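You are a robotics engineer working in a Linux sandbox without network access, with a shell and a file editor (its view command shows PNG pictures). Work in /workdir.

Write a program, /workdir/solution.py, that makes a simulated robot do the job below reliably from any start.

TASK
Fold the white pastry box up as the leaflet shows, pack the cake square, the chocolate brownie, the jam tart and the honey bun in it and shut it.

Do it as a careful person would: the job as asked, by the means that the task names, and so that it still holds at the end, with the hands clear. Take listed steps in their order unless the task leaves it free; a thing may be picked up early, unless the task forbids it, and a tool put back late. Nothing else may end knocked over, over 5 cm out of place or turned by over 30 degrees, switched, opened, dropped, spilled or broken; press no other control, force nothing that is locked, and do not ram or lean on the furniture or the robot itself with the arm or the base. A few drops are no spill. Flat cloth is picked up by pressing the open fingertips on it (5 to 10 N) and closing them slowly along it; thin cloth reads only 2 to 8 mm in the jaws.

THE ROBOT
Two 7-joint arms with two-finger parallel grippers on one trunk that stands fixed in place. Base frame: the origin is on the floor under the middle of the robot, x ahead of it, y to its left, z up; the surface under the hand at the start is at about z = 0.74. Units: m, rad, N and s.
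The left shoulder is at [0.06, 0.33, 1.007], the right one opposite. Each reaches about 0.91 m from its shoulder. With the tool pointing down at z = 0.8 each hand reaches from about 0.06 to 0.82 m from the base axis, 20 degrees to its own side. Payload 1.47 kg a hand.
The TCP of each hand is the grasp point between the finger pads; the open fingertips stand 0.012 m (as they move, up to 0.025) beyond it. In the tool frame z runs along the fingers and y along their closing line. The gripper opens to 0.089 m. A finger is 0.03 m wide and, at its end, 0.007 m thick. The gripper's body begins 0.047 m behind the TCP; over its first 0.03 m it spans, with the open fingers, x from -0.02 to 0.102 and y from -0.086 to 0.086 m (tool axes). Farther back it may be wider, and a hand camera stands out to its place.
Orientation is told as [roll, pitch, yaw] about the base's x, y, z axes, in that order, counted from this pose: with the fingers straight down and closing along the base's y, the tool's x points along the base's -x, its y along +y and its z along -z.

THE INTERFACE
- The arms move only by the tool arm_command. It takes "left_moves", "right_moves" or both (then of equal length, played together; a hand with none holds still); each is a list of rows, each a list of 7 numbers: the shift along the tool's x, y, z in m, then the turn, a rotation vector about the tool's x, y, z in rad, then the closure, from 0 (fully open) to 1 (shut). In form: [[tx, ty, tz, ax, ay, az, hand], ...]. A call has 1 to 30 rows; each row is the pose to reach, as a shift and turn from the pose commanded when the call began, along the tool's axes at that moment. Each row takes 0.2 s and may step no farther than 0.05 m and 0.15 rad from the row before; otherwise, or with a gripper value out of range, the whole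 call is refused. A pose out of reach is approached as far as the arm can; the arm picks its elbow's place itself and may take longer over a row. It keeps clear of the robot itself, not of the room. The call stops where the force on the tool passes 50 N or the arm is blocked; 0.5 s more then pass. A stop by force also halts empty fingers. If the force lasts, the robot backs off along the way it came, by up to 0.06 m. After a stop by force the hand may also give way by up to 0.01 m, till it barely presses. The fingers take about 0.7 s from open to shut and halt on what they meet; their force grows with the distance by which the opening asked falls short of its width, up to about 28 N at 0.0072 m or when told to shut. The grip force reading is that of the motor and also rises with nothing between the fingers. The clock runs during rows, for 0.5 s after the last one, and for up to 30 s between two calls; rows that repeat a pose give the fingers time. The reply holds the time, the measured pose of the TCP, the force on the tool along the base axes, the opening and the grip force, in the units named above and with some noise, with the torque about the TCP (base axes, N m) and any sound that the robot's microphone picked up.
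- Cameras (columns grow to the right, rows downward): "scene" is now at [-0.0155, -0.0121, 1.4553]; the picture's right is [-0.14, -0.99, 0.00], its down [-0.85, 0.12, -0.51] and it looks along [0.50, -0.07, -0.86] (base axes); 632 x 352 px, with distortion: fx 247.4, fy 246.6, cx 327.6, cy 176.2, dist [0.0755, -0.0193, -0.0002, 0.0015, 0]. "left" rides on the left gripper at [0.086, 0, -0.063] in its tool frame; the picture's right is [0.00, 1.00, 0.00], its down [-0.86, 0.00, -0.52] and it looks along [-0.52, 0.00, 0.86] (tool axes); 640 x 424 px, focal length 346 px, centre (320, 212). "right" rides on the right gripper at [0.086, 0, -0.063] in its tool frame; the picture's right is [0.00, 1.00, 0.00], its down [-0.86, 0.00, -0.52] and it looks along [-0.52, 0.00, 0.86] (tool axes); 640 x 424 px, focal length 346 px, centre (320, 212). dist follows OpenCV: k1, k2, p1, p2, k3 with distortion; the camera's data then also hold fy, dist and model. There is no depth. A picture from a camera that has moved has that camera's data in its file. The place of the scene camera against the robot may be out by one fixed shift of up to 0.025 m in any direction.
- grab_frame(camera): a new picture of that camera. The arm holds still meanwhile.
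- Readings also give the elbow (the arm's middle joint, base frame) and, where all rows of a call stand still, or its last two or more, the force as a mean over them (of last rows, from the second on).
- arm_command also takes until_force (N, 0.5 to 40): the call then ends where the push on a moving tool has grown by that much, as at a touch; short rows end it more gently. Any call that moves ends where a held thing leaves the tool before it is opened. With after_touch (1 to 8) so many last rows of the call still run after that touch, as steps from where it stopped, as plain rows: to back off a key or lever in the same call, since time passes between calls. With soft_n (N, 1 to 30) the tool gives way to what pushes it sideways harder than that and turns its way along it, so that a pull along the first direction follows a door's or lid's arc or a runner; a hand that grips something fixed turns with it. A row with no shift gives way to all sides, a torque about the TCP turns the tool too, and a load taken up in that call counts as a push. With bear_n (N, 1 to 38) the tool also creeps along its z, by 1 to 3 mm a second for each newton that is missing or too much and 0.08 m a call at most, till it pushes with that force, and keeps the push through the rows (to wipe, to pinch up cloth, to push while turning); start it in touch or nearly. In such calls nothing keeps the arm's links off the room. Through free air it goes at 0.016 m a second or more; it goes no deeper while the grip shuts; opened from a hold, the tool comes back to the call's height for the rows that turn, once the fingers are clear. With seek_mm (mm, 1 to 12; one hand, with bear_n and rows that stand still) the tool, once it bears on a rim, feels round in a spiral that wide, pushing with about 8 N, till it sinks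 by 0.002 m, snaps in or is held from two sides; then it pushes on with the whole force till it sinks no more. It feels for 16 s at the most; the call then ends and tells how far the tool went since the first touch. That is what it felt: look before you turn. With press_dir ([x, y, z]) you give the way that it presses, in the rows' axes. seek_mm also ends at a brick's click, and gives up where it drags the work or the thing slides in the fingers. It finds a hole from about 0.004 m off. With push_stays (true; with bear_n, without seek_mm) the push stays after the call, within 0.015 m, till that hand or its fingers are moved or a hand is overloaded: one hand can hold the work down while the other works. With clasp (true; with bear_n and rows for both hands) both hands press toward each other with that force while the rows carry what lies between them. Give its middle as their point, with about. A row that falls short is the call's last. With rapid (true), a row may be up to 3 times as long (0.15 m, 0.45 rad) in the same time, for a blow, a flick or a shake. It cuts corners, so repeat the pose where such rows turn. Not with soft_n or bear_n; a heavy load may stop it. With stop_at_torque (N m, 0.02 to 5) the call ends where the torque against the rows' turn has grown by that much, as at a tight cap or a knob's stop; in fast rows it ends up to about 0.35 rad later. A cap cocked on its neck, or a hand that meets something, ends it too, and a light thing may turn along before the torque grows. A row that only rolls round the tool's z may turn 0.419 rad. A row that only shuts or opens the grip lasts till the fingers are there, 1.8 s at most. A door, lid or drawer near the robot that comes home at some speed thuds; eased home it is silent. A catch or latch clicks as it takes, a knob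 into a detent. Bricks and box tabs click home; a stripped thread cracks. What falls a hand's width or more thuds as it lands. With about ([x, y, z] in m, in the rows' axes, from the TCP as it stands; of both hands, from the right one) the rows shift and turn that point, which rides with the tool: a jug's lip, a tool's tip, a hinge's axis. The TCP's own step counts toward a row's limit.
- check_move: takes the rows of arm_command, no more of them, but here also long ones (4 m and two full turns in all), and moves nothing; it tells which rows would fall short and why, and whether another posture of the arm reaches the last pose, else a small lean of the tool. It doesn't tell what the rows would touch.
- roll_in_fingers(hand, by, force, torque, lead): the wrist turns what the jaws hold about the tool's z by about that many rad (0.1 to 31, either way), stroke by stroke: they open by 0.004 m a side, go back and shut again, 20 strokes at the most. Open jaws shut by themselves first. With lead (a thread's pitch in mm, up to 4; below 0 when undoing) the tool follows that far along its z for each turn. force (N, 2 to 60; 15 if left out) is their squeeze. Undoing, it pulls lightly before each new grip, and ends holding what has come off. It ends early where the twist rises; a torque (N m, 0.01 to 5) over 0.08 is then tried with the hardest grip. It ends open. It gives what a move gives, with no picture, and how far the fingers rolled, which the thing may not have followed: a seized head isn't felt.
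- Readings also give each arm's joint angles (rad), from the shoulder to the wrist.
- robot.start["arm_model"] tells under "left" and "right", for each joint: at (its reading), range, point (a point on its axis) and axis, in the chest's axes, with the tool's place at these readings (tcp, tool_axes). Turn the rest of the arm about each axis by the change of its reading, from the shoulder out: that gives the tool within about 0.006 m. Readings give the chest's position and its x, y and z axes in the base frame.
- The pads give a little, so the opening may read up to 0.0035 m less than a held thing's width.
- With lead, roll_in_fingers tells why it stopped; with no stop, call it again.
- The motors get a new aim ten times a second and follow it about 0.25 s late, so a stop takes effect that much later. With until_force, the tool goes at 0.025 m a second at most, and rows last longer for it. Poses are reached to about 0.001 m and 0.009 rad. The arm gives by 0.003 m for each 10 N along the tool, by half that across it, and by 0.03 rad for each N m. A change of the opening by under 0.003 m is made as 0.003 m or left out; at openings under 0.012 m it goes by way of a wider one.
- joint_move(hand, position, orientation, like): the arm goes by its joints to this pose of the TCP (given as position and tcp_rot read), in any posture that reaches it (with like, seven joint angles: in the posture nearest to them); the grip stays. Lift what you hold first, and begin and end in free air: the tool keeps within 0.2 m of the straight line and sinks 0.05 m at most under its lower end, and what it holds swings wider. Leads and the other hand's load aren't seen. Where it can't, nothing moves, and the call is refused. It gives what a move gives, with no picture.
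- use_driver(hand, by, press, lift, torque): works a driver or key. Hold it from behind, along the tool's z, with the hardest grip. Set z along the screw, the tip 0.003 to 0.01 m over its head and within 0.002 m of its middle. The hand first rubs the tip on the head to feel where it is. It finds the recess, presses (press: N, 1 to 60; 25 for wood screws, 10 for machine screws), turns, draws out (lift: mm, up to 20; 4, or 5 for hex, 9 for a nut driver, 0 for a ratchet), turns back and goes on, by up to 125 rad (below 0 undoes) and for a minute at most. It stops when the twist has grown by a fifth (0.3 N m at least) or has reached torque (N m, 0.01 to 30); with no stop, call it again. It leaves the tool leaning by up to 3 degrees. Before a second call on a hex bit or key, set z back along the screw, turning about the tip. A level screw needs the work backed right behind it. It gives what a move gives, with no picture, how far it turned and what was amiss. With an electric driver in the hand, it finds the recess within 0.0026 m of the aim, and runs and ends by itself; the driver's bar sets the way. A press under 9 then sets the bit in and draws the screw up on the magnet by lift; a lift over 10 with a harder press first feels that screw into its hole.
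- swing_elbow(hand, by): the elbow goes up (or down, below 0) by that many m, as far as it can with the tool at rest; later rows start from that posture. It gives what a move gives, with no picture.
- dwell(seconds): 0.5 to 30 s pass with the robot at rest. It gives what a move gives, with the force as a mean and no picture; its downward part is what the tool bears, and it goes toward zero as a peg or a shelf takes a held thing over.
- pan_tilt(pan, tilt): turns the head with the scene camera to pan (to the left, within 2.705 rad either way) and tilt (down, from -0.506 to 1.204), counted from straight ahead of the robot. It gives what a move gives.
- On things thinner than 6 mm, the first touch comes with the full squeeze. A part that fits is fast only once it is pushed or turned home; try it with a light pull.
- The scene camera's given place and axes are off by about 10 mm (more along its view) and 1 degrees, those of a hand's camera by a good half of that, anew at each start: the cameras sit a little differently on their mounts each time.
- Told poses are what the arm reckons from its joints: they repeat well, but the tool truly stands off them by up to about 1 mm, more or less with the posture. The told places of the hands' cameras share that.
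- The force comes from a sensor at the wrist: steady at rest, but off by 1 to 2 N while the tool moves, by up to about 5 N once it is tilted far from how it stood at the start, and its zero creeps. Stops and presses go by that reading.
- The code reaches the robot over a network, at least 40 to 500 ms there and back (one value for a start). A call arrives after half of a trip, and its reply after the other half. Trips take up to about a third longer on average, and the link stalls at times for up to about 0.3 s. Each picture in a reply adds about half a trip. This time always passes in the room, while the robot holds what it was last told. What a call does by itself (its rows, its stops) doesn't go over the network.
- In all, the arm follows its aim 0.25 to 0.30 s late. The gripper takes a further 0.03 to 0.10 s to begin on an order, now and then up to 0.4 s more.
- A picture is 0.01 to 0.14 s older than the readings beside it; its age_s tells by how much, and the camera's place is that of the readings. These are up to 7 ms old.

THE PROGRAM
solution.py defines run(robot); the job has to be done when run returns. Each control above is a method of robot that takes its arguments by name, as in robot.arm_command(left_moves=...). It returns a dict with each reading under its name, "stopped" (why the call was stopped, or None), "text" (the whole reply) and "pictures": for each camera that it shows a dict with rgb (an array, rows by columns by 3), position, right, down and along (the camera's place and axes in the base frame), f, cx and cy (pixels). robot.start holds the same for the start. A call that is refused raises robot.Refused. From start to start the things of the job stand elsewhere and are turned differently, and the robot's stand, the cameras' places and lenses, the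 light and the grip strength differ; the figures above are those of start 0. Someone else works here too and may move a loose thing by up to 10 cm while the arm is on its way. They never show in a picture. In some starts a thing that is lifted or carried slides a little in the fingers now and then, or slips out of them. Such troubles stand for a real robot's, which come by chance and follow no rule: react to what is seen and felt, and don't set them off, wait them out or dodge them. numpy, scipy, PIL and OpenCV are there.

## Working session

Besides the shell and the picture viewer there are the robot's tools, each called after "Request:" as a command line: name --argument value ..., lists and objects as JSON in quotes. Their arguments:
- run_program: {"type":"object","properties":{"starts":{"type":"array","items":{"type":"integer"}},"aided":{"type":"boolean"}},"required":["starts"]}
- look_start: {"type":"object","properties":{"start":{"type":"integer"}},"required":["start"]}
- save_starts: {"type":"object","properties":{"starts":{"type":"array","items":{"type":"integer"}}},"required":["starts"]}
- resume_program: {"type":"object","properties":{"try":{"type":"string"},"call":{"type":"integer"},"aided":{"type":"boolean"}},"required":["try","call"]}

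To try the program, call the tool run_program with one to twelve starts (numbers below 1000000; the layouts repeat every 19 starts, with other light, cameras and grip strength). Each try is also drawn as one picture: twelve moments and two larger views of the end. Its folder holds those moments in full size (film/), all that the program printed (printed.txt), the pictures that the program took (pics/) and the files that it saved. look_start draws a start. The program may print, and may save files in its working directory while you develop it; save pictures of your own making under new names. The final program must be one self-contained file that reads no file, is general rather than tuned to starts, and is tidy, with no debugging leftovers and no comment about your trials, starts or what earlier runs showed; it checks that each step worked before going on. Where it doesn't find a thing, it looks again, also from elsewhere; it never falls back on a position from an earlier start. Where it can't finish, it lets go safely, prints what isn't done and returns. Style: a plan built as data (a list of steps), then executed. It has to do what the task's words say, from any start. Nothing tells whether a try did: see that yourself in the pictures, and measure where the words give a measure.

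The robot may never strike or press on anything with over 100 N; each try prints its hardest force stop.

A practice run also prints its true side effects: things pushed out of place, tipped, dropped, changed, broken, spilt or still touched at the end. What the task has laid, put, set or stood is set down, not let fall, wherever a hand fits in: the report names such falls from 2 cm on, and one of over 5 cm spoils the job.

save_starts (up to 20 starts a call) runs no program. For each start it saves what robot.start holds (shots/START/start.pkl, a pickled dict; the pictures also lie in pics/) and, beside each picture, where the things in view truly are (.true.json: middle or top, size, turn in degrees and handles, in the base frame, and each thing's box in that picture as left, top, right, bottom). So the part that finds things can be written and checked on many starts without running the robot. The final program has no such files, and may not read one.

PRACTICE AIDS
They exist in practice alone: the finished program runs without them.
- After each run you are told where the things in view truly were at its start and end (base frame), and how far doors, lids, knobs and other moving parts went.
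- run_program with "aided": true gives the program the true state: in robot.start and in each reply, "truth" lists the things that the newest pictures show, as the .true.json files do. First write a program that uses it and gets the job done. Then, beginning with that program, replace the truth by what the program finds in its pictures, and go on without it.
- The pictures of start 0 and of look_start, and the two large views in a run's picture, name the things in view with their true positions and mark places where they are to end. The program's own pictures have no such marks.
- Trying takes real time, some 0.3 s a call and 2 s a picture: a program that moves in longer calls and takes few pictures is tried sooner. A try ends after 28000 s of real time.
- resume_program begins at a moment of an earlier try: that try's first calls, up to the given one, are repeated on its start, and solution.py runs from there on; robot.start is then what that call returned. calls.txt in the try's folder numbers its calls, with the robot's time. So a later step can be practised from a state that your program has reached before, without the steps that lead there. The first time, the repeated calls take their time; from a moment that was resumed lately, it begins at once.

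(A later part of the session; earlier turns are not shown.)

```bash
cd /workdir && sed -n 1,380p src/c_job.py
```

```text
# ------------------------------------------------------------------------ what the robot knows

def slanted(hand, lean=0, out=X):
    """Fingers down and closing along X, camera on top; the body leans to the hand's own side and toward `out`."""
    own = OWN_SIDE[hand] * Y
    return axes(-cos(25) * (cos(lean) * UP + sin(lean) * out) - sin(25) * own, -own)


def crosswise(lean=0, camera=X):
    """Fingers down and closing along Y; the body leans toward the front wall's side."""
    return axes(-cos(lean) * UP - sin(lean) * Y, camera)


def viewpoint(frame, p, R, distance):
    """The pose from which a hand's camera looks at p."""
    eye = np.array([86, 0, -63]) + distance * np.array([-0.5185, 0, 0.855])
    return Pose(frame.at(p - R @ eye), frame.R @ R, OPEN)


class Job:
    """The robot, and all that it has seen so far."""

    def __init__(self, robot):
        self.robot, self.arms = robot, Arms(robot)
        self.state = {panel.name: 0.0 for panel in PANELS[1:]}
        self.edge = self.leaflet = None
        self.places = {}

    @property
    def box(self):
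        return Frame(self.state["x"], self.state["y"], self.state["yaw"])

    def outlines(self, but=None):
        return [self.places[pastry.name].at(pastry.corners) for pastry in PASTRIES if pastry is not but]

    def tray_place(self, x, y):
        """A place for the tray at x, and as near to y as the pastries on the table allow."""
        lane = abs(x - self.box.x) / 2 + 95
        in_the_way = [outline for outline in self.outlines() if np.abs(outline[:, 0] - (x + self.box.x) / 2).min() < lane]
        return Frame(x, min([y] + [outline[:, 1].min() - 140 for outline in in_the_way]), 0)

    def view(self, camera):
        picture = self.robot.grab_frame(camera=camera)["pictures"][camera]
        return View(camera, picture, [self.arms.pose(hand) for hand in HANDS])

    def look_down(self, shift=(0, 0), higher=0):
        """Pictures from above: the left hand's of the tray, the right hand's of its back and the lid."""
        over = Frame(max(self.box.x + shift[0], 330), self.box.y + shift[1], 0)
        lid_top = max(0, 212 * sin(self.state["back wall"]))
        self.arms.travel(left=viewpoint(over, (0, 70, 0), slanted("left"), 300 + higher),
                         right=viewpoint(over, (10, -140, 0), slanted("right"), 300 + higher + min(lid_top, 110)))
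        for hand in HANDS:
            self.arms.unwind(hand)
        return [self.view(hand) for hand in HANDS]

    def measure(self, folds=()):
        """Finds the box and all its folds anew; those named may have gone anywhere."""
        for shift, higher in (((0, 0), 0), ((30, 30), 50), ((-20, -30), 90)):
            if self.fit(self.look_down(shift, higher), folds):
                return
        raise Failed("the box is not to be made out")

    def fit(self, views, folds):
        leeway = {panel.name: 8 if panel.name in folds else 3 for panel in PANELS[1:]}
        leeway.update(x=6, y=6, yaw=3)
        best = (0, None)
        for spread, yaw_spread, pitch in ((16, 4, 4), (126, 27, 9)):
            state = search_place(views[0], self.state, (spread, spread), yaw_spread, pitch)
            state = refine(views, state, {name: leeway[name] for name in ("x", "y", "yaw")}, (8, 4))
            for _ in range(2 if folds else 1):
                for name in folds:
                    state = search_fold(views, state, name, np.arange(-4, 125, 4.0))
                state = refine(views, state, leeway)
            found, expected = support(views, state)
            best = max(best, (found / max(expected, 100), state), key=lambda b: b[0])
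            if best[0] > 0.7:
                break
        if best[0] > 0.5:
            self.state = best[1]
        return best[0] > 0.5


# ------------------------------------------------------------------------------ getting ready

def find_blank(job):
    """Finds the blank roughly, with the head's camera."""
    job.state.update(x=420.0, y=-150.0, yaw=0.0)
    for attempt in range(3):
        view = job.view("scene")
        state = search_place(view, job.state, (190, 260), 45, 10)
        state = refine([view], state, {"x": 20, "y": 20, "yaw": 5, ("scene", "along"): 25}, (4, 3, 2))
        found, expected = support([view], state)
        if found > 0.5 * max(expected, 200):
            job.state = state
            return
        job.arms.travel(left=Pose((400, 300, 330), upright(0), OPEN), right=Pose((330, -480, 400), upright(0), OPEN))
        job.robot.pan_tilt(pan=-0.35 * attempt, tilt=1.0)
    raise Failed("no blank is in sight")


def survey(job):
    """Looks at the blank from three sides, which tells how the hands' cameras sit, and at the table round it."""
    find_blank(job)
    over, views = Frame(np.clip(job.box.x - 30, 340, 440), job.box.y, 0), []
    for yaw in (270, 180, 90):
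        job.arms.travel(**{hand: viewpoint(over, (0, y, 0), slanted(hand) if yaw == 90 else upright(OWN_SIDE[hand] * yaw), 330)
                           for hand, y in (("left", 60), ("right", -170))})
        views += [job.view(hand) for hand in HANDS]
    leeway = {(hand, part): 0.7 if i < 3 else 6 for hand in HANDS for i, part in enumerate(MOUNT)}
    state = search_place(views[-2], job.state, (126, 126), 18, 9)
    state = refine(views, state, {"x": 10, "y": 10, "yaw": 3, **leeway}, (18, 14, 10, 7, 5, 3, 3, 2))
    if min(found / max(expected, 50) for found, expected in (support([view], state) for view in views)) < 0.55:
        raise Failed("the pictures of the blank do not agree")
    job.state, box = state, Frame(state["x"], state["y"], 0)
    job.edge, seen = find_wood_edge(views[2:], state, np.arange(170, box.x - 60), box.y + np.arange(-150, 250, 8), True)
    if seen < 0.1:
        raise Failed("the table's front edge is not in sight")
    leaflet, seen = find_wood_edge(views[4:], state, box.x + np.arange(110, 330), box.y + np.arange(-200, 100, 8), False)
    job.leaflet = leaflet if seen > 0.25 else Frame(job.edge.x + 300, box.y, 0)


def list_pastries(job, wanted=PASTRIES):
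    """Looks over the table beside the box until these pastries are found."""
    missing = list(wanted)
    for x, y in ((170, 300), (120, 420), (300, 380), (150, 180), (150, 20)):
        job.arms.travel(left=viewpoint(ROOM, (job.edge.x + x, job.box.y + y, 0), slanted("left"), 400))
        view = job.view("left")
        for pastry in list(missing):
            place = find_pastry(view, job.state, pastry, np.arange(job.edge.x + 10, 720, 2), np.arange(-450, 480, 2))
            if place:
                job.places[pastry.name] = place
                missing.remove(pastry)
        if not missing:
            return
    raise Failed("not in sight: " + ", ".join(pastry.name for pastry in missing))


OVERHANG = 15


def way_to(start, goal, t):
    """The blank's place on its way; it moves sideways first, which takes it away from the pastries."""
    sideways = 1 - (1 - t) ** 3 if goal.y < start.y else t
    return Frame(start.x + t * (goal.x - start.x), start.y + sideways * (goal.y - start.y),
                 start.yaw + t * (goal.yaw - start.yaw))


def folding_place(job):
    """At the table's edge, and as far to the right as it takes to keep the flaps off the pastries."""
    def room(frame, margin):
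        return min(apart(frame.at(part), outline) for outline in job.outlines()
                   for part in (block(384, 160), block(284 + 2 * margin, 262 + 2 * margin)))

    def merit(y):
        goal = Frame(*job.edge.at((131 - OVERHANG, y - job.edge.y, 0))[:2], job.edge.yaw)
        on_the_way = min(room(way_to(job.box, goal, t), 0) for t in np.linspace(0.2, 1, 9))
        return min(room(goal, 15), on_the_way + 5, 16) - 0.01 * abs(y - liked), goal

    liked = np.clip(job.box.y, -220, -60)
    return max(map(merit, np.arange(liked, max(liked - 150, -295), -5)), key=lambda m: m[0])[1]


def drag_to_edge(job):
    """Slides the blank under two fingertips till its near side stands out over the table's edge."""
    goal, arms = folding_place(job), job.arms
    for _ in range(6):
        job.measure()
        start = job.box
        off = goal.local(start.origin)
        if abs(off[0]) < 3.2 and abs(off[1]) < 10 and abs(start.yaw - goal.yaw) < 1.8:
            return
        lead = 1.35
        beyond = Frame(*(start.origin + lead * (goal.origin - start.origin))[:2], start.yaw + lead * (goal.yaw - start.yaw))
        frames = [way_to(start, beyond, t) for t in np.linspace(0, 1, 6)]

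        def tips(*stops):
            return {hand: [frame.tip((35, y, z), upright(90 * OWN_SIDE[hand])) for frame, z in stops]
                    for hand, y in (("left", 60), ("right", -220))}

        arms.travel(**{hand: path[0] for hand, path in tips((start, 100)).items()})
        arms.move(**tips((start, 30), (start, 12), (start, 6)))
        arms.move(step=20, options={"bear_n": 6}, **tips(*((frame, 6) for frame in [start] * 5 + frames + [beyond] * 2)))
        arms.move(**tips((beyond, 20), (beyond, 100)))
        job.state.update(x=goal.x, y=goal.y, yaw=goal.yaw)
    raise Failed("the blank does not come to the table's edge")


# ----------------------------------------------------------------------------- sides and ears

FRONT_HINGE = np.array([0, 86.6, CARD / 2])
BACK_HINGE = np.array([0, -86.5, CARD / 2])
END = {"far": X, "near": -X}


def hold_down(job, hand, xy, R, force=20):
    """Pins the card to the table with shut fingertips, till the hand is moved again."""
    job.arms.travel(**{hand: job.box.tip((*xy, 100), R, low=True)})
    job.arms.move(**{hand: [job.box.tip((*xy, z), R, low=True) for z in (20, 6)]})
    job.arms.bear(hand, force)


def stand_by(job, hand):
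    job.arms.travel(**{hand: job.box.tip((30, 260, 170) if hand == "left" else (60, -230, 200), slanted(hand))})


def check_pinch(job, hand, what):
    if not 1.2 < job.arms.gap(hand) < 16:
        raise Failed(what + " is not between the fingers")


def raise_near_side(job):
    """Lifts the overhanging edge against the pinned far side, which creases that one, then bends the near side over."""
    box, arms = job.box, job.arms

    def under(angle, bite, lean=12, gap=80, depth=9):
        R = slanted("left", lean, -X)
        edge = np.array([81.5, 30, 0]) + (212.5 - bite) * (sin(angle) * UP - cos(angle) * X)
        return box.tip(edge + depth * (sin(lean) * X - cos(lean) * UP), R, gap, pad=-X)

    def pinch(angle, lean, r=24, gap=3, ask=0):
        hinge = np.array([83.5, 30, CARD / 2]) + 163 * (sin(angle) * UP - cos(angle) * X)
        return job.box.tip(hinge + r * (cos(lean) * UP - sin(lean) * X), slanted("left", lean, -X), gap, ask)

    arms.travel(left=under(0, -6).raised(100))
    hold_down(job, "right", (106, -25), slanted("right", 14))
    arms.move(left=[under(0, -6).raised(20), under(0, -6), under(0, -6), under(0, 0), under(0, 4), under(0, 5), under(8, 6),
                    under(16, 7, gap=70), under(25, 8, gap=60), under(35, 8, gap=50), under(45, 8, 15, 40),
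                    under(55, 7, 18, 30, 12), under(63, 5, 22, 24, 20)])
    arms.move(left=[pinch(63, 24, gap=12, ask=12)] + [pinch(63, 24)] * 3)
    check_pinch(job, "left", "the near side")
    pin = arms.aim["right"]
    arms.move(left=[pinch(*a) for a in ((50, 20), (38, 15), (25, 10), (12, 5), (0, 0), (0, -10))],
              right=[pin.raised(z) for z in (1, 6, 24, 66, 106)] + [pin.shifted(box.R @ (-16, -165, 136))])
    arms.take_up("right")
    arms.move(left=[pinch(0, -48)] * 8)
    clear_of_right_arm = np.interp(box.y, (-280, -230), (348, 320))
    job.state["x"] += max(0, min(clear_of_right_arm - box.x, -job.leaflet.local(box.origin)[0] - 190))
    arms.move(left=[pinch(0, 10)] * 2 + [pinch(0, 10, r, gap, gap) for r, gap in ((24, 30), (24, 40), (24, 40), (100, 40))])


def raise_far_side(job):
    """Hooks the side's raised edge and sweeps it well past upright, as it springs back by half."""
    box, arms = job.box, job.arms
    first = np.clip(job.state["far side"], 16, 24)
    depth, slope = 49.5 * sin(first) - 8, np.interp(job.leaflet.local(box.origin)[0], (-215, -182), (30, 18))

    def outside(angle, r):
        return (81.5, -25, CARD / 2) + r * (cos(angle) * X + sin(angle) * UP) + CARD / 2 * (sin(angle) * X - cos(angle) * UP)

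    def hook(angle, bite, lean=slope, gap=50):
        R = slanted("right", lean)
        return box.tip(outside(angle, 49.5 - bite) - depth * (sin(lean) * X + cos(lean) * UP), R, gap, pad=X)

    def face(angle, gap=28):
        return box.tip(outside(angle, 41.5), slanted("right"), gap, pad=X, low=True)

    lift = [hook(first, 4), hook(38, 4, gap=45), hook(52, 4, slope - 4, 40), hook(66, 4, 11, 35), hook(80, 4, 5, 30)]
    over = [face(angle) for angle in np.linspace(100, 152, 5)]
    ready = box.tip((138, -25, 9), slanted("right", slope - 10), 56, pad=X)
    arms.travel(right=ready.raised(80))
    hold_down(job, "left", (-48, 50), slanted("left"))
    arms.move(step=20, right=[ready.raised(20), ready, ready, hook(first, -4)] + lift + over + over[-1:] * 8)
    arms.move(step=20, right=over[::-1] + [face(75, 35), face(75, 35).raised(70)])
    arms.ease_off("left")


def fold_ear(job, end, way, hand):
    """Pushes an ear round with shut fingers, then squeezes it flat on its side so that it stays square."""
    box, arms, R, sx, z = job.box, job.arms, slanted(hand), END[end][0], 25
    shaft = (50 - z) / -R[2, 2]
    outline = np.array([R @ (15 * a, b * half, -back) for a in (-1, 1) for b in (-1, 1)
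                        for back, half in ((0, 4), (shaft, 11))])[:, :2]
    lead = -(outline[:, 1] * way).min()

    def push(angle, off=0):
        along, normal = np.array([-sx * sin(angle), way * cos(angle)]), np.array([sx * cos(angle), way * sin(angle)])
        depth = outline @ normal
        touch = np.average(outline, axis=0, weights=np.exp((depth.min() - depth) / 2))
        p = np.array([85 * sx, 83.2 * way]) + (38 - touch @ along) * along + (CARD / 2 + off - depth.min()) * normal
        return box.tip((*p, z), R)

    def astride(x, beyond, gap, ask=None):
        return box.tip((sx * x, way * (83.2 + beyond + lead), z), R, gap, ask)

    ready = push(10, 14 + 49 * cos(job.state[end + " side"]))
    arms.travel(**{hand: ready.raised(60)})
    arms.move(step=20, **{hand: [ready] + [push(angle) for angle in np.linspace(10, 115, 7)]
                          + [astride(50, 15, 0), astride(52, 42, 0)]})
    arms.move(step=20, **{hand: [astride(68, 42, 30)] + [astride(85, 42, 58)] * 2
                          + [astride(85, -28, 58), astride(84, -33, 40), astride(83, -36, 20)] + [astride(82, -36, 6, 0)] * 3})
    arms.move(step=30, **{hand: [astride(84, -33, 40)] + [astride(85, -28, 58)] * 2
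                          + [astride(85, 20, 58), astride(85, 20, 58).raised(60)]})


def fold_near_back_ear(job):
    hold_down(job, "right", (45, -235), slanted("right"))
    fold_ear(job, "near", -1, "left")
    job.arms.ease_off("right")


def fold_far_back_ear(job):
    hold_down(job, "left", (0, 55), slanted("left"))
    fold_ear(job, "far", -1, "right")
    job.arms.ease_off("left")


def fold_front_ear(job, end):
    job.arms.travel(left=job.box.tip((100 * END[end][0], 170, 110), slanted("left")))
    hold_down(job, "right", (0, -55), axes(-UP, -Y))
    fold_ear(job, end, 1, "left")
    job.arms.ease_off("right")


# ------------------------------------------------------------------------ front and back walls

def spoke(angle):
    return cos(angle) * Y + sin(angle) * UP


def pitch_tray(job, grip, hinge, angles):
    """Takes the tray by its far side and tips it over a hinge, which the table then creases."""
    box, arms = job.box, job.arms
    arms.travel(right=grip(40, 40).raised(65))
    arms.move(right=[grip(40, 40), grip(15, 15)] + [grip(3, 0)] * 3)
    check_pinch(job, "right", "the far side")
    tipped = [box.swung(grip(3, 0), hinge, X, angle).raised(1) for angle in (0, *angles)]
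    arms.move(right=tipped[1:] + tipped[-1:] * 2)
    arms.move(right=tipped[-2::-1] + [grip(30, 30), grip(40, 40), grip(40, 40), grip(40, 40).raised(68)])


def crease_front_wall(job):
    def grip(gap, ask):
        return job.box.tip((82.3, 50, 23.5), slanted("right", 2), gap, ask)

    stand_by(job, "left")
    pitch_tray(job, grip, FRONT_HINGE, (-8, -16, -24, -32, -42))


def crease_back_wall(job):
    def grip(gap, ask):
        return job.box.tip((81.5, 5, 24), axes(-spoke(45), -Y), gap, ask)

    job.arms.travel(left=job.box.tip((-40, 330, 200), slanted("left")))
    pitch_tray(job, grip, BACK_HINGE, (15, 30, 45, 60, 75, 90, 96))


def raise_front_wall(job):
    """Hooks the front flap up, pinches it at the wall's top and bends the inner wall inward."""
    box, arms, first = job.box, job.arms, job.state["front wall"]

    def hook(angle, bite, lean, gap, depth=12):
        R = crosswise(lean)
        return box.tip(FRONT_HINGE + (102 - bite) * spoke(angle) + depth * R[:, 2], R, gap, pad=Y)

    def pinch(wall, inner, gap=3, ask=0, r=-1):
        return job.box.tip(FRONT_HINGE + 49.2 * spoke(wall) + r * spoke(inner), crosswise(90 - inner), gap, ask)

    start = hook(first, -9, 22, 50)
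    arms.travel(left=start.raised(80))
    hold_down(job, "right", (0, -52), axes(-UP, -Y), 22)
    lift = [(25, 3, 22, 50), (35, 3, 22, 45), (45, 3, 25, 40), (55, 4, 25, 35, 14), (65, 4, 22, 26, 22)]
    arms.move(step=20, left=[start.raised(20), start, start, hook(first, 3, 22, 50)] + [hook(*a) for a in lift if a[0] > first]
              + [pinch(75, 72, 20, 20, 20), pinch(82, 80, 14, 14), pinch(82, 82, 12, 12)] + [pinch(82, 82)] * 3)
    check_pinch(job, "left", "the front wall")
    arms.move(left=[pinch(96, 96)] * 3)
    arms.ease_off("right", 80)
    nearer = job.tray_place(min(box.x, max(380, job.edge.x + 75)), max(box.y, -180))
    job.state.update(x=nearer.x, y=nearer.y, yaw=min(box.yaw, np.interp(nearer.y, (-215, -180), (-6, 0))))
    arms.move(left=pinch(92, 94), right=job.box.tip((60, -270, 150), axes(-UP, -Y)))
    arms.move(left=[pinch(70, 96), pinch(50, 100), pinch(42, 120)] + [pinch(36, 140)] * 3)
    arms.move(left=[pinch(48, 115), pinch(50, 100), pinch(50, 100, 30, 30)] + [pinch(50, 100, 40, 40)] * 2
              + [pinch(50, 100, 40, 40, 90)])


def brace_sides(job):
    """Stands the right fingertips on both back ears and draws them together, which holds the sides upright."""
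    def ear_top(end, t):
        side = job.state[end + " side"] + t * (92 - job.state[end + " side"])
        up, inward = cos(side) * END[end] + sin(side) * UP, cos(side) * UP - sin(side) * END[end]
```

```bash
cd /workdir && sed -n 380,712p src/c_job.py
```

```text
        up, inward = cos(side) * END[end] + sin(side) * UP, cos(side) * UP - sin(side) * END[end]
        return 81.5 * END[end] - 82.3 * Y + CARD / 2 * UP + 40.5 * up + 51 * inward

    def on_ears(t, higher):
        far, near = ear_top("far", t), ear_top("near", t)
        return job.box.tip((far + near) / 2 + higher * UP, axes(np.cross(Y, far - near), -Y), min(88.5, far[0] - near[0]))

    job.arms.travel(right=on_ears(0, 50))
    job.arms.move(step=10, right=[on_ears(0, 10), on_ears(0, 1)] + [on_ears(t, -1) for t in (0, 0.2, 0.4, 0.6, 0.8, 1, 1)])
    job.arms.bear("right", 13)


def roll_inner_wall(job):
    """Stands the front wall up, rolls the inner wall over the ears and rocks its tabs home into their slots."""
    box, arms = job.box, job.arms

    def outer(wall, r, lean, gap=74):
        return box.tip(FRONT_HINGE + r * spoke(wall) + CARD / 2 * spoke(wall - 90), crosswise(lean), gap, pad=Y)

    def inner(angle, lean=0):
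        top = min(88, angle - 90 if angle < 160 else 70 + 0.4 * (angle - 160))
        p = FRONT_HINGE + 49.2 * UP + 6.6 * spoke(90 + top) + 39 * spoke(angle) + CARD / 2 * spoke(angle - 90)
        return box.tip(p, crosswise(lean), (87 - p[1]) / cos(lean), pad=-Y)

    def rock(lean, y, z=17, ask=0, gap=16):
        return box.tip((0, y, z), crosswise(lean), gap, ask)

    ready = outer(job.state["front wall"] - 13, 50, 40)
    arms.travel(left=ready.shifted(box.R @ (0, 15, 80)))
    arms.move(left=[ready.shifted(box.R @ (0, 15, 0)), ready])
    brace_sides(job)
    arms.move(step=20, left=[outer(55, 46, 42), outer(65, 45, 45), outer(78, 44, 52)] + [outer(93, 43, 60)] * 2)
    arms.move(step=20, left=[outer(93, 43, 60, 58), inner(141, 48), inner(170, 22), inner(195), inner(210)] + [inner(225)] * 2)
    clicks = arms.clicks
    arms.move(step=20, left=[inner(235), inner(243), rock(0, 75), rock(0, 75)])
    for _ in range(3):
        for path in ([rock(6, 76), rock(12, 77), rock(12, 77)],
                     [rock(0, 79), rock(-6, 79), rock(-6, 79)],
                     [rock(0, 80), rock(8, 80), rock(8, 80)],
                     [rock(0, 81), rock(-6, 81), rock(0, 81), rock(6, 81), rock(0, 81, 14), rock(0, 81, 14)],
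                     [rock(0, 76, 15, 26)] * 3,
                     [rock(0, 83, 11, 20, 10)] + [rock(0, 83, 11, 0, 10)] * 3,
                     [rock(-8, 83, 11, 0, 10)] * 2,
                     [rock(lean, 83, 11, 0, 10) for lean in (0, 4, -8, -8)]):
            arms.move(step=20, left=path)
        if arms.clicks >= clicks + 2:
            break
    arms.move(step=30, left=[rock(0, 83, 11, 26, 10)] * 3 + [rock(0, 83, 75, 26, 10)] + [rock(0, 82, 75, 0, 10)] * 3
              + [rock(0, 82, 60, 0, 10)])
    arms.bear("left", 25, rows=8, stays=False)
    arms.ease_off("left", 80)
    arms.ease_off("right")
    if arms.clicks >= clicks + 2:
        job.state.update({"wall top": 89.0, "inner wall": 90.0})


# ------------------------------------------------------------------------------------ the lid

FRONT_FOOT = np.array([0, 88.0, 0])
LID_HINGE = np.array([0, -86.5, 50.7])
TILT = 35


def wall_grip(box, z, gap=9, ask=0):
    return box.tip((0, 83.3, z), crosswise(), gap, ask)


def lid_x(job, y):
    """For the lid's work the box stands out from the arms' feet, but short of the leaflet."""
    foot = job.leaflet.at(np.outer([y - 260 - job.leaflet.y, y - job.leaflet.y], Y))
    return np.clip(foot[:, 0].min() - 140, 345, 420)


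def crease_lid(job):
    """Holds the tray tipped forward, so that the lid stands up, and folds the wings and the flap between the jaws."""
    box, arms, rest = job.box, job.arms, job.state["back wall"] + 8
    place = job.tray_place(lid_x(job, box.y), max(box.y, -160))

    def held(tilt, higher=1):
        return place.swung(wall_grip(place, 17), FRONT_FOOT, X, -tilt).raised(higher)

    def lid_axes(tilt, wall):
        along, inside = spoke(180 - tilt - wall), spoke(90 - tilt - wall)
        return FRONT_FOOT + turn(X, -tilt) @ (BACK_HINGE - FRONT_FOOT) + 49.2 * along, along, inside

    def fold_wing(end):
        def wing(angle, r=27, out=122, slant=20, gap=3, ask=0):
            hinge, along, inside = lid_axes(TILT, rest)
            way = cos(angle) * END[end] + sin(angle) * inside
            R = axes(-cos(slant) * along - sin(slant) * way, way)
            return place.tip(hinge + 76.7 * END[end] + r * way + out * along, R, gap, ask)

        first = max(0, job.state[end + " wing"])
        arms.travel(right=wing(first, 35, 228, 5, 80, 80))
        arms.move(right=[wing(first, 40, 180, 20, 80, 80)] + [wing(first, gap=gap, ask=gap) for gap in (80, 50, 20)]
                  + [wing(first)] * 3)
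        check_pinch(job, "right", "the " + end + " wing")
        arms.move(right=[wing(angle) for angle in (15, 30, 45, 60, 75, 90, 105, 122, 122, 122) if angle > first])
        arms.move(right=[wing(angle) for angle in (95, 75, 64)] + [wing(64, gap=30, ask=30)] * 3
                  + [wing(64, 45, 180, 20, 30, 30), wing(64, 45, 228, 10, 30, 30)])

    def fold_flap():
        def flap(tilt, wall, angle, r=14, gap=3, ask=0):
            hinge, along, inside = lid_axes(tilt, wall)
            way = cos(angle) * along + sin(angle) * inside
            return place.tip(hinge + 162.8 * along + r * way, axes(-way, -X), gap, ask)

        first, shares = np.clip(job.state["flap"], 0, 45), np.linspace(0, 1, 7)[1:]
        arms.travel(right=flap(TILT, rest, first, 65, 88, 88))
        arms.move(right=[flap(TILT, rest, first, 14, gap, gap) for gap in (88, 50, 20)] + [flap(TILT, rest, first)] * 3)
        check_pinch(job, "right", "the flap")
        arms.move(left=[held(TILT * (1 - t), 0.5) for t in shares],
                  right=[flap(TILT * (1 - t), rest + (15 - rest) * t, first + (70 - first) * t) for t in shares])
        arms.take_up("left")
        arms.move(right=[flap(0, 15, angle) for angle in (90, 110, 125, 125, 125)])
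        arms.move(right=[flap(0, 20, 95), flap(0, 27, 70)]
                  + [flap(0, 27, 66, r, gap, gap) for r, gap in ((14, 30), (14, 40), (14, 40), (90, 40))])

    arms.travel(left=wall_grip(box, 90, 40, 40), right=box.tip((60, -200, 330), axes(-UP, -Y)))
    arms.move(left=[wall_grip(box, 17, 40, 40), wall_grip(box, 17, 20, 20)] + [wall_grip(box, 17)] * 3)
    check_pinch(job, "left", "the front wall")
    job.state.update(x=place.x, y=place.y, yaw=place.yaw)
    arms.move(left=[held(tilt) for tilt in (0, 12, 24, TILT, TILT)])
    try:
        arms.bear("left", 12, rows=6)
        for end in END:
            if job.state[end + " wing"] < 45:
                fold_wing(end)
        if job.state["flap"] < 48:
            fold_flap()
    finally:
        arms.let_go("right")
        arms.move(left=[held(0, 0.5)] + [wall_grip(place, 17, 30, 30)] * 3 + [wall_grip(place, 110, 30, 30)])
        arms.take_up("left")


def square_wings(job):
    """Pins the lid on the table and presses each wing flat on it, after which the wing stands square."""
    box, arms, wall = job.box, job.arms, job.state["back wall"]

    def on_lid(angle, off=0):
        return box.tip(BACK_HINGE + 72 * spoke(180 - angle) + off * spoke(90 - angle) + CARD / 2 * UP, crosswise(25), low=True)

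    def at_wing(end, angle, off=0, higher=0):
        out = 76.7 + 30 * cos(angle) + 8 * sin(angle) + off
        return box.tip(out * END[end] - 255 * Y + (CARD / 2 * (1 - cos(angle)) + 30 * sin(angle) + higher) * UP,
                       slanted("right", -8 if off >= 20 else 0, END[end]), low=True)

    pinning = [on_lid(wall + 8, 10)] + [on_lid(angle) for angle in np.linspace(wall + 3, 2, 4)]
    arms.travel(left=pinning[0].raised(60), right=box.tip((70, -280, 190), slanted("right")))
    arms.move(left=pinning)
    arms.bear("left", 20)
    for end in END:
        first = job.state[end + " wing"] - 3
        arms.travel(right=at_wing(end, first, 20).raised(70))
        arms.move(step=20, right=[at_wing(end, first, 20), at_wing(end, first)]
                  + [at_wing(end, angle) for angle in (80, 100, 120, 135, 150, 162, 172) if angle > first]
                  + [at_wing(end, 172, higher=-4)] * 4)
        arms.move(step=20, right=[at_wing(end, angle) for angle in (160, 140, 120, 100, 85)]
                  + [at_wing(end, 80, 15), at_wing(end, 80, 15).raised(70)])
    arms.move(right=box.tip((0, -280, 220), slanted("right")))
    arms.move(left=pinning[::-1] + [pinning[0].raised(70)])
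    arms.take_up("left")


def slide_to_middle(job):
    """Draws the packed box to where both hands have room for the lid."""
    box, arms, place = job.box, job.arms, Frame(max(lid_x(job, 0), 370), 0, 0)
    arms.travel(left=wall_grip(box, 100, 24, 24))
    arms.move(left=[wall_grip(box, 33, 24, 24)] + [wall_grip(box, 33)] * 3)
    check_pinch(job, "left", "the front wall")
    job.state.update(x=place.x, y=place.y, yaw=place.yaw)
    arms.move(step=30, left=[wall_grip(place, 33.5)] * 3)
    arms.move(left=[wall_grip(place, 33, 24, 24)] * 3 + [wall_grip(place, 100, 24, 24)])


def shut_lid(job):
    """The right hand lifts the lid and cradles its hinge between open fingers; the left tucks the flap in."""
    box, arms = job.box, job.arms

    def front(y, z, lean=55):
        return box.tip((0, y, z), crosswise(lean))

    def under_lid(angle, lean, off=0):
        p = BACK_HINGE + 212 * spoke(180 - angle) - 25 * spoke(90 + lean) - (18 + off) * spoke(lean)
        return box.tip(p, crosswise(-lean, -X))

    def on_lid(angle, r, lean, gap):
        return box.tip(BACK_HINGE + r * spoke(180 - angle) + 5 * spoke(270 - angle), crosswise(-lean, -X), gap, pad=Y)

    def cradle(off, z, lean):
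        return box.tip((0, -88 - off, z), crosswise(-lean, -X), 85, pad=-Y)

    def lid_at(slope, lean):
        rise = (85 * cos(lean) - CARD / 2) * sin(slope) / cos(slope) + CARD / 2 / cos(slope)
        return cradle(0, LID_HINGE[2] + rise - 85 * sin(lean), lean)

    wall = job.state["back wall"]
    arms.travel(left=front(105, 130), right=under_lid(wall - 6, 25, 25).raised(110))
    arms.move(left=[front(105, 38), front(92, 38), front(92, 38)])
    arms.move(step=25, right=[under_lid(wall - 6, 25, 25), under_lid(wall, 25), under_lid(40, 30), under_lid(55, 38), under_lid(70, 45),
                              on_lid(82, 185, 52, 20), on_lid(89, 165, 58, 50)] + [cradle(43, 42, 62)] * 2)
    arms.move(step=15, right=[cradle(20, 42, 62)] + [cradle(0, 42, 62)] * 2)
    arms.move(step=15, right=[cradle(0, 36, 55), cradle(0, 30, 48)] + [lid_at(28, 41)] * 2)
    arms.move(left=[front(120, 45), front(125, 84)])
    arms.move(right=[lid_at(19, 33)] * 3)
    arms.move(step=10, left=[front(100, 84), front(85, 83), front(75, 82), front(71, 82), front(71, 82)])
    arms.move(step=6, left=[front(73, 74), front(75, 64), front(75, 64)], right=[lid_at(15, 30)] + [lid_at(10, 27)] * 2)
    arms.move(step=20, left=[front(105, 68), front(115, 125)])
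    arms.move(step=6, right=[lid_at(5, 24)] + [lid_at(1, 22)] * 2)
    arms.move(step=20, left=[front(62, z, 25) for z in (115, 70, 60, 55, 52, 52, 52)])
    arms.move(left=arms.aim["left"].raised(90), right=arms.aim["right"].shifted(box.R @ (0, -30, 100)))


# ------------------------------------------------------------------------------------ packing

GRIP_HEIGHT = 8
WALLS = [block(172, 3) + s * 81.5 * X for s in (-1, 1)] + [block(10, 166) + 82.5 * Y, block(6, 166) - 84.5 * Y]


def in_tray(job, place):
    return np.abs(job.box.local(place.origin)).max() < 70


def finger_room(job, pastry, place, opening):
    """The least room that a pastry and the open fingers have at this place and heading."""
    own, tips, knuckles = (place.at(shape) for shape in (pastry.corners, block(opening + 22, 30), block(opening + 46, 30)))
    return min([apart(shape, other) for shape in (own, tips) for other in job.outlines(but=pastry)]
               + [apart(shape, job.box.at(wall)) for shape in (own, knuckles) for wall in WALLS])


def best_grip(job, pastry, opening):
    """The heading with room for the fingers; far out, the hand's broad side keeps off the leaflets."""
    place = job.places[pastry.name]
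    least = np.degrees(np.arctan2(place.y - 330, place.x - 60)) + 8
    step, liked = 90 if pastry.period else 15, np.interp(place.x, (450, 550), (70, 20))
    grips = [Frame(place.x, place.y, yaw) for yaw in np.arange(least + (place.yaw - least) % step, 125, step)]
    return max(grips, key=lambda grip: min(finger_room(job, pastry, grip, opening), 6) - 0.03 * abs(grip.yaw - liked))


def free_spot(job, pastry, spot, opening):
    """The planned spot (X, Y, heading) or, if something lies there, the free one next to it."""
    def place(x, y, yaw):
        return Frame(*job.box.at((x, y, 0))[:2], job.box.yaw + yaw)

    def merit(other):
        return min(finger_room(job, pastry, place(*other), opening), 2) - 0.02 * np.linalg.norm(np.subtract(other, spot))

    if merit(spot) > -1:
        return place(*spot)
    steps = range(-55, 56, 5)
    return place(*max(((x, y, yaw) for x in steps for y in steps for yaw in (-45, 0, 45, 90)), key=merit))


def over(place, z, gap):
    return ROOM.tip((place.x, place.y, z), upright(place.yaw), gap)


def hover(job, pastry, opening, z):
    """Looks at a pastry from above its grip and tells whether it lies where it was last seen."""
    known, span = job.places[pastry.name], np.arange(-130, 131, 2)
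    job.arms.travel(left=over(best_grip(job, pastry, opening), z, opening),
                    right=job.box.tip((-20, -300, 260), slanted("right")))
    xs = known.x + span
    place = find_pastry(job.view("left"), job.state, pastry, xs[xs > job.edge.x], known.y + span)
    if place and np.linalg.norm(place.origin - known.origin) < 10:
        job.places[pastry.name] = place
        return True
    job.arms.ease_off("left", 100 - z)
    if place:
        job.places[pastry.name] = place
    else:
        list_pastries(job, [pastry])
    return False


def held_offset(job, pastry):
    """Where the pastry sits in the left hand, against the point between the fingertips."""
    tip = job.arms.pose("left").tip
    place, share = fit_pastry(job.view("left"), job.state, pastry, Frame(*tip[:2], 0), tip[2] - GRIP_HEIGHT, 0.3)
    if share > 0.65:
        return (place.origin - tip) * (1, 1, 0)
    if job.arms.grip("left") > 0.7:
        return np.zeros(3)
    raise Failed("the " + pastry.name + " is not in the hand")


def look_into_tray(job):
    """Tells the names of the pastries that lie in the tray, and notes their places."""
    job.arms.travel(left=viewpoint(job.box, (0, 25, 0), slanted("left"), 330))
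    view, span = job.view("left"), np.arange(-100, 101, 2)
    job.fit([view], ())
    found = {pastry.name: find_pastry(view, job.state, pastry, job.box.x + span, job.box.y + span, CARD) for pastry in PASTRIES}
    found = {name: place for name, place in found.items() if place and in_tray(job, place)}
    job.places.update(found)
    return set(found)


def carry(job, pastry, grip, goal, gap):
    """Takes a pastry low over the table, rising only to pass the tray's wall, and sets it down."""
    arms, way = job.arms, []
    for t in np.linspace(0, 1, 9):
        place = Frame(*(grip.origin + t * (goal.origin - grip.origin))[:2], grip.yaw + t * (goal.yaw - grip.yaw))
        way.append(over(place, np.interp(apart(place.origin[None], job.box.at(block(176, 166))), (70, 120), (72, 40)), gap))
    arms.move(left=way[0], on_slip=lambda: held_offset(job, pastry))
    held_offset(job, pastry)
    arms.move(step=45, left=way[1:], on_slip=lambda: held_offset(job, pastry))
    off = held_offset(job, pastry)
    if np.linalg.norm(off) > 5:
        goal = Frame(*(goal.origin - off)[:2], goal.yaw)
    down = over(goal, GRIP_HEIGHT + CARD + 1.5, gap)
    arms.move(left=[over(goal, 60, gap), down, down])
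    arms.move(left=[down.opened(gap + 10)] * 3 + [down.opened(gap + 10).raised(85)])
    job.places[pastry.name] = goal


def pack(job, pastry, spot):
    """Takes a pastry with a light grip and sets it down on its spot in the tray."""
    arms, opening = job.arms, pastry.grips[0] + 16
    for _ in range(5):
        if in_tray(job, job.places[pastry.name]):
            if pastry.name in look_into_tray(job):
                return
            list_pastries(job, [pastry])
        elif hover(job, pastry, opening, 90) and hover(job, pastry, opening, 38):
            grip = best_grip(job, pastry, opening)
            arms.move(left=[over(grip, GRIP_HEIGHT, opening)] + [over(grip, GRIP_HEIGHT, opening - 6)] * 2)
            for gap in pastry.grips:
                arms.move(left=[over(grip, GRIP_HEIGHT, gap)] * 3)
                if arms.grip("left") > 0.7:
                    break
            carry(job, pastry, grip, free_spot(job, pastry, spot, gap + 10), gap)
    raise Failed("the " + pastry.name + " is not seen in the tray")
```

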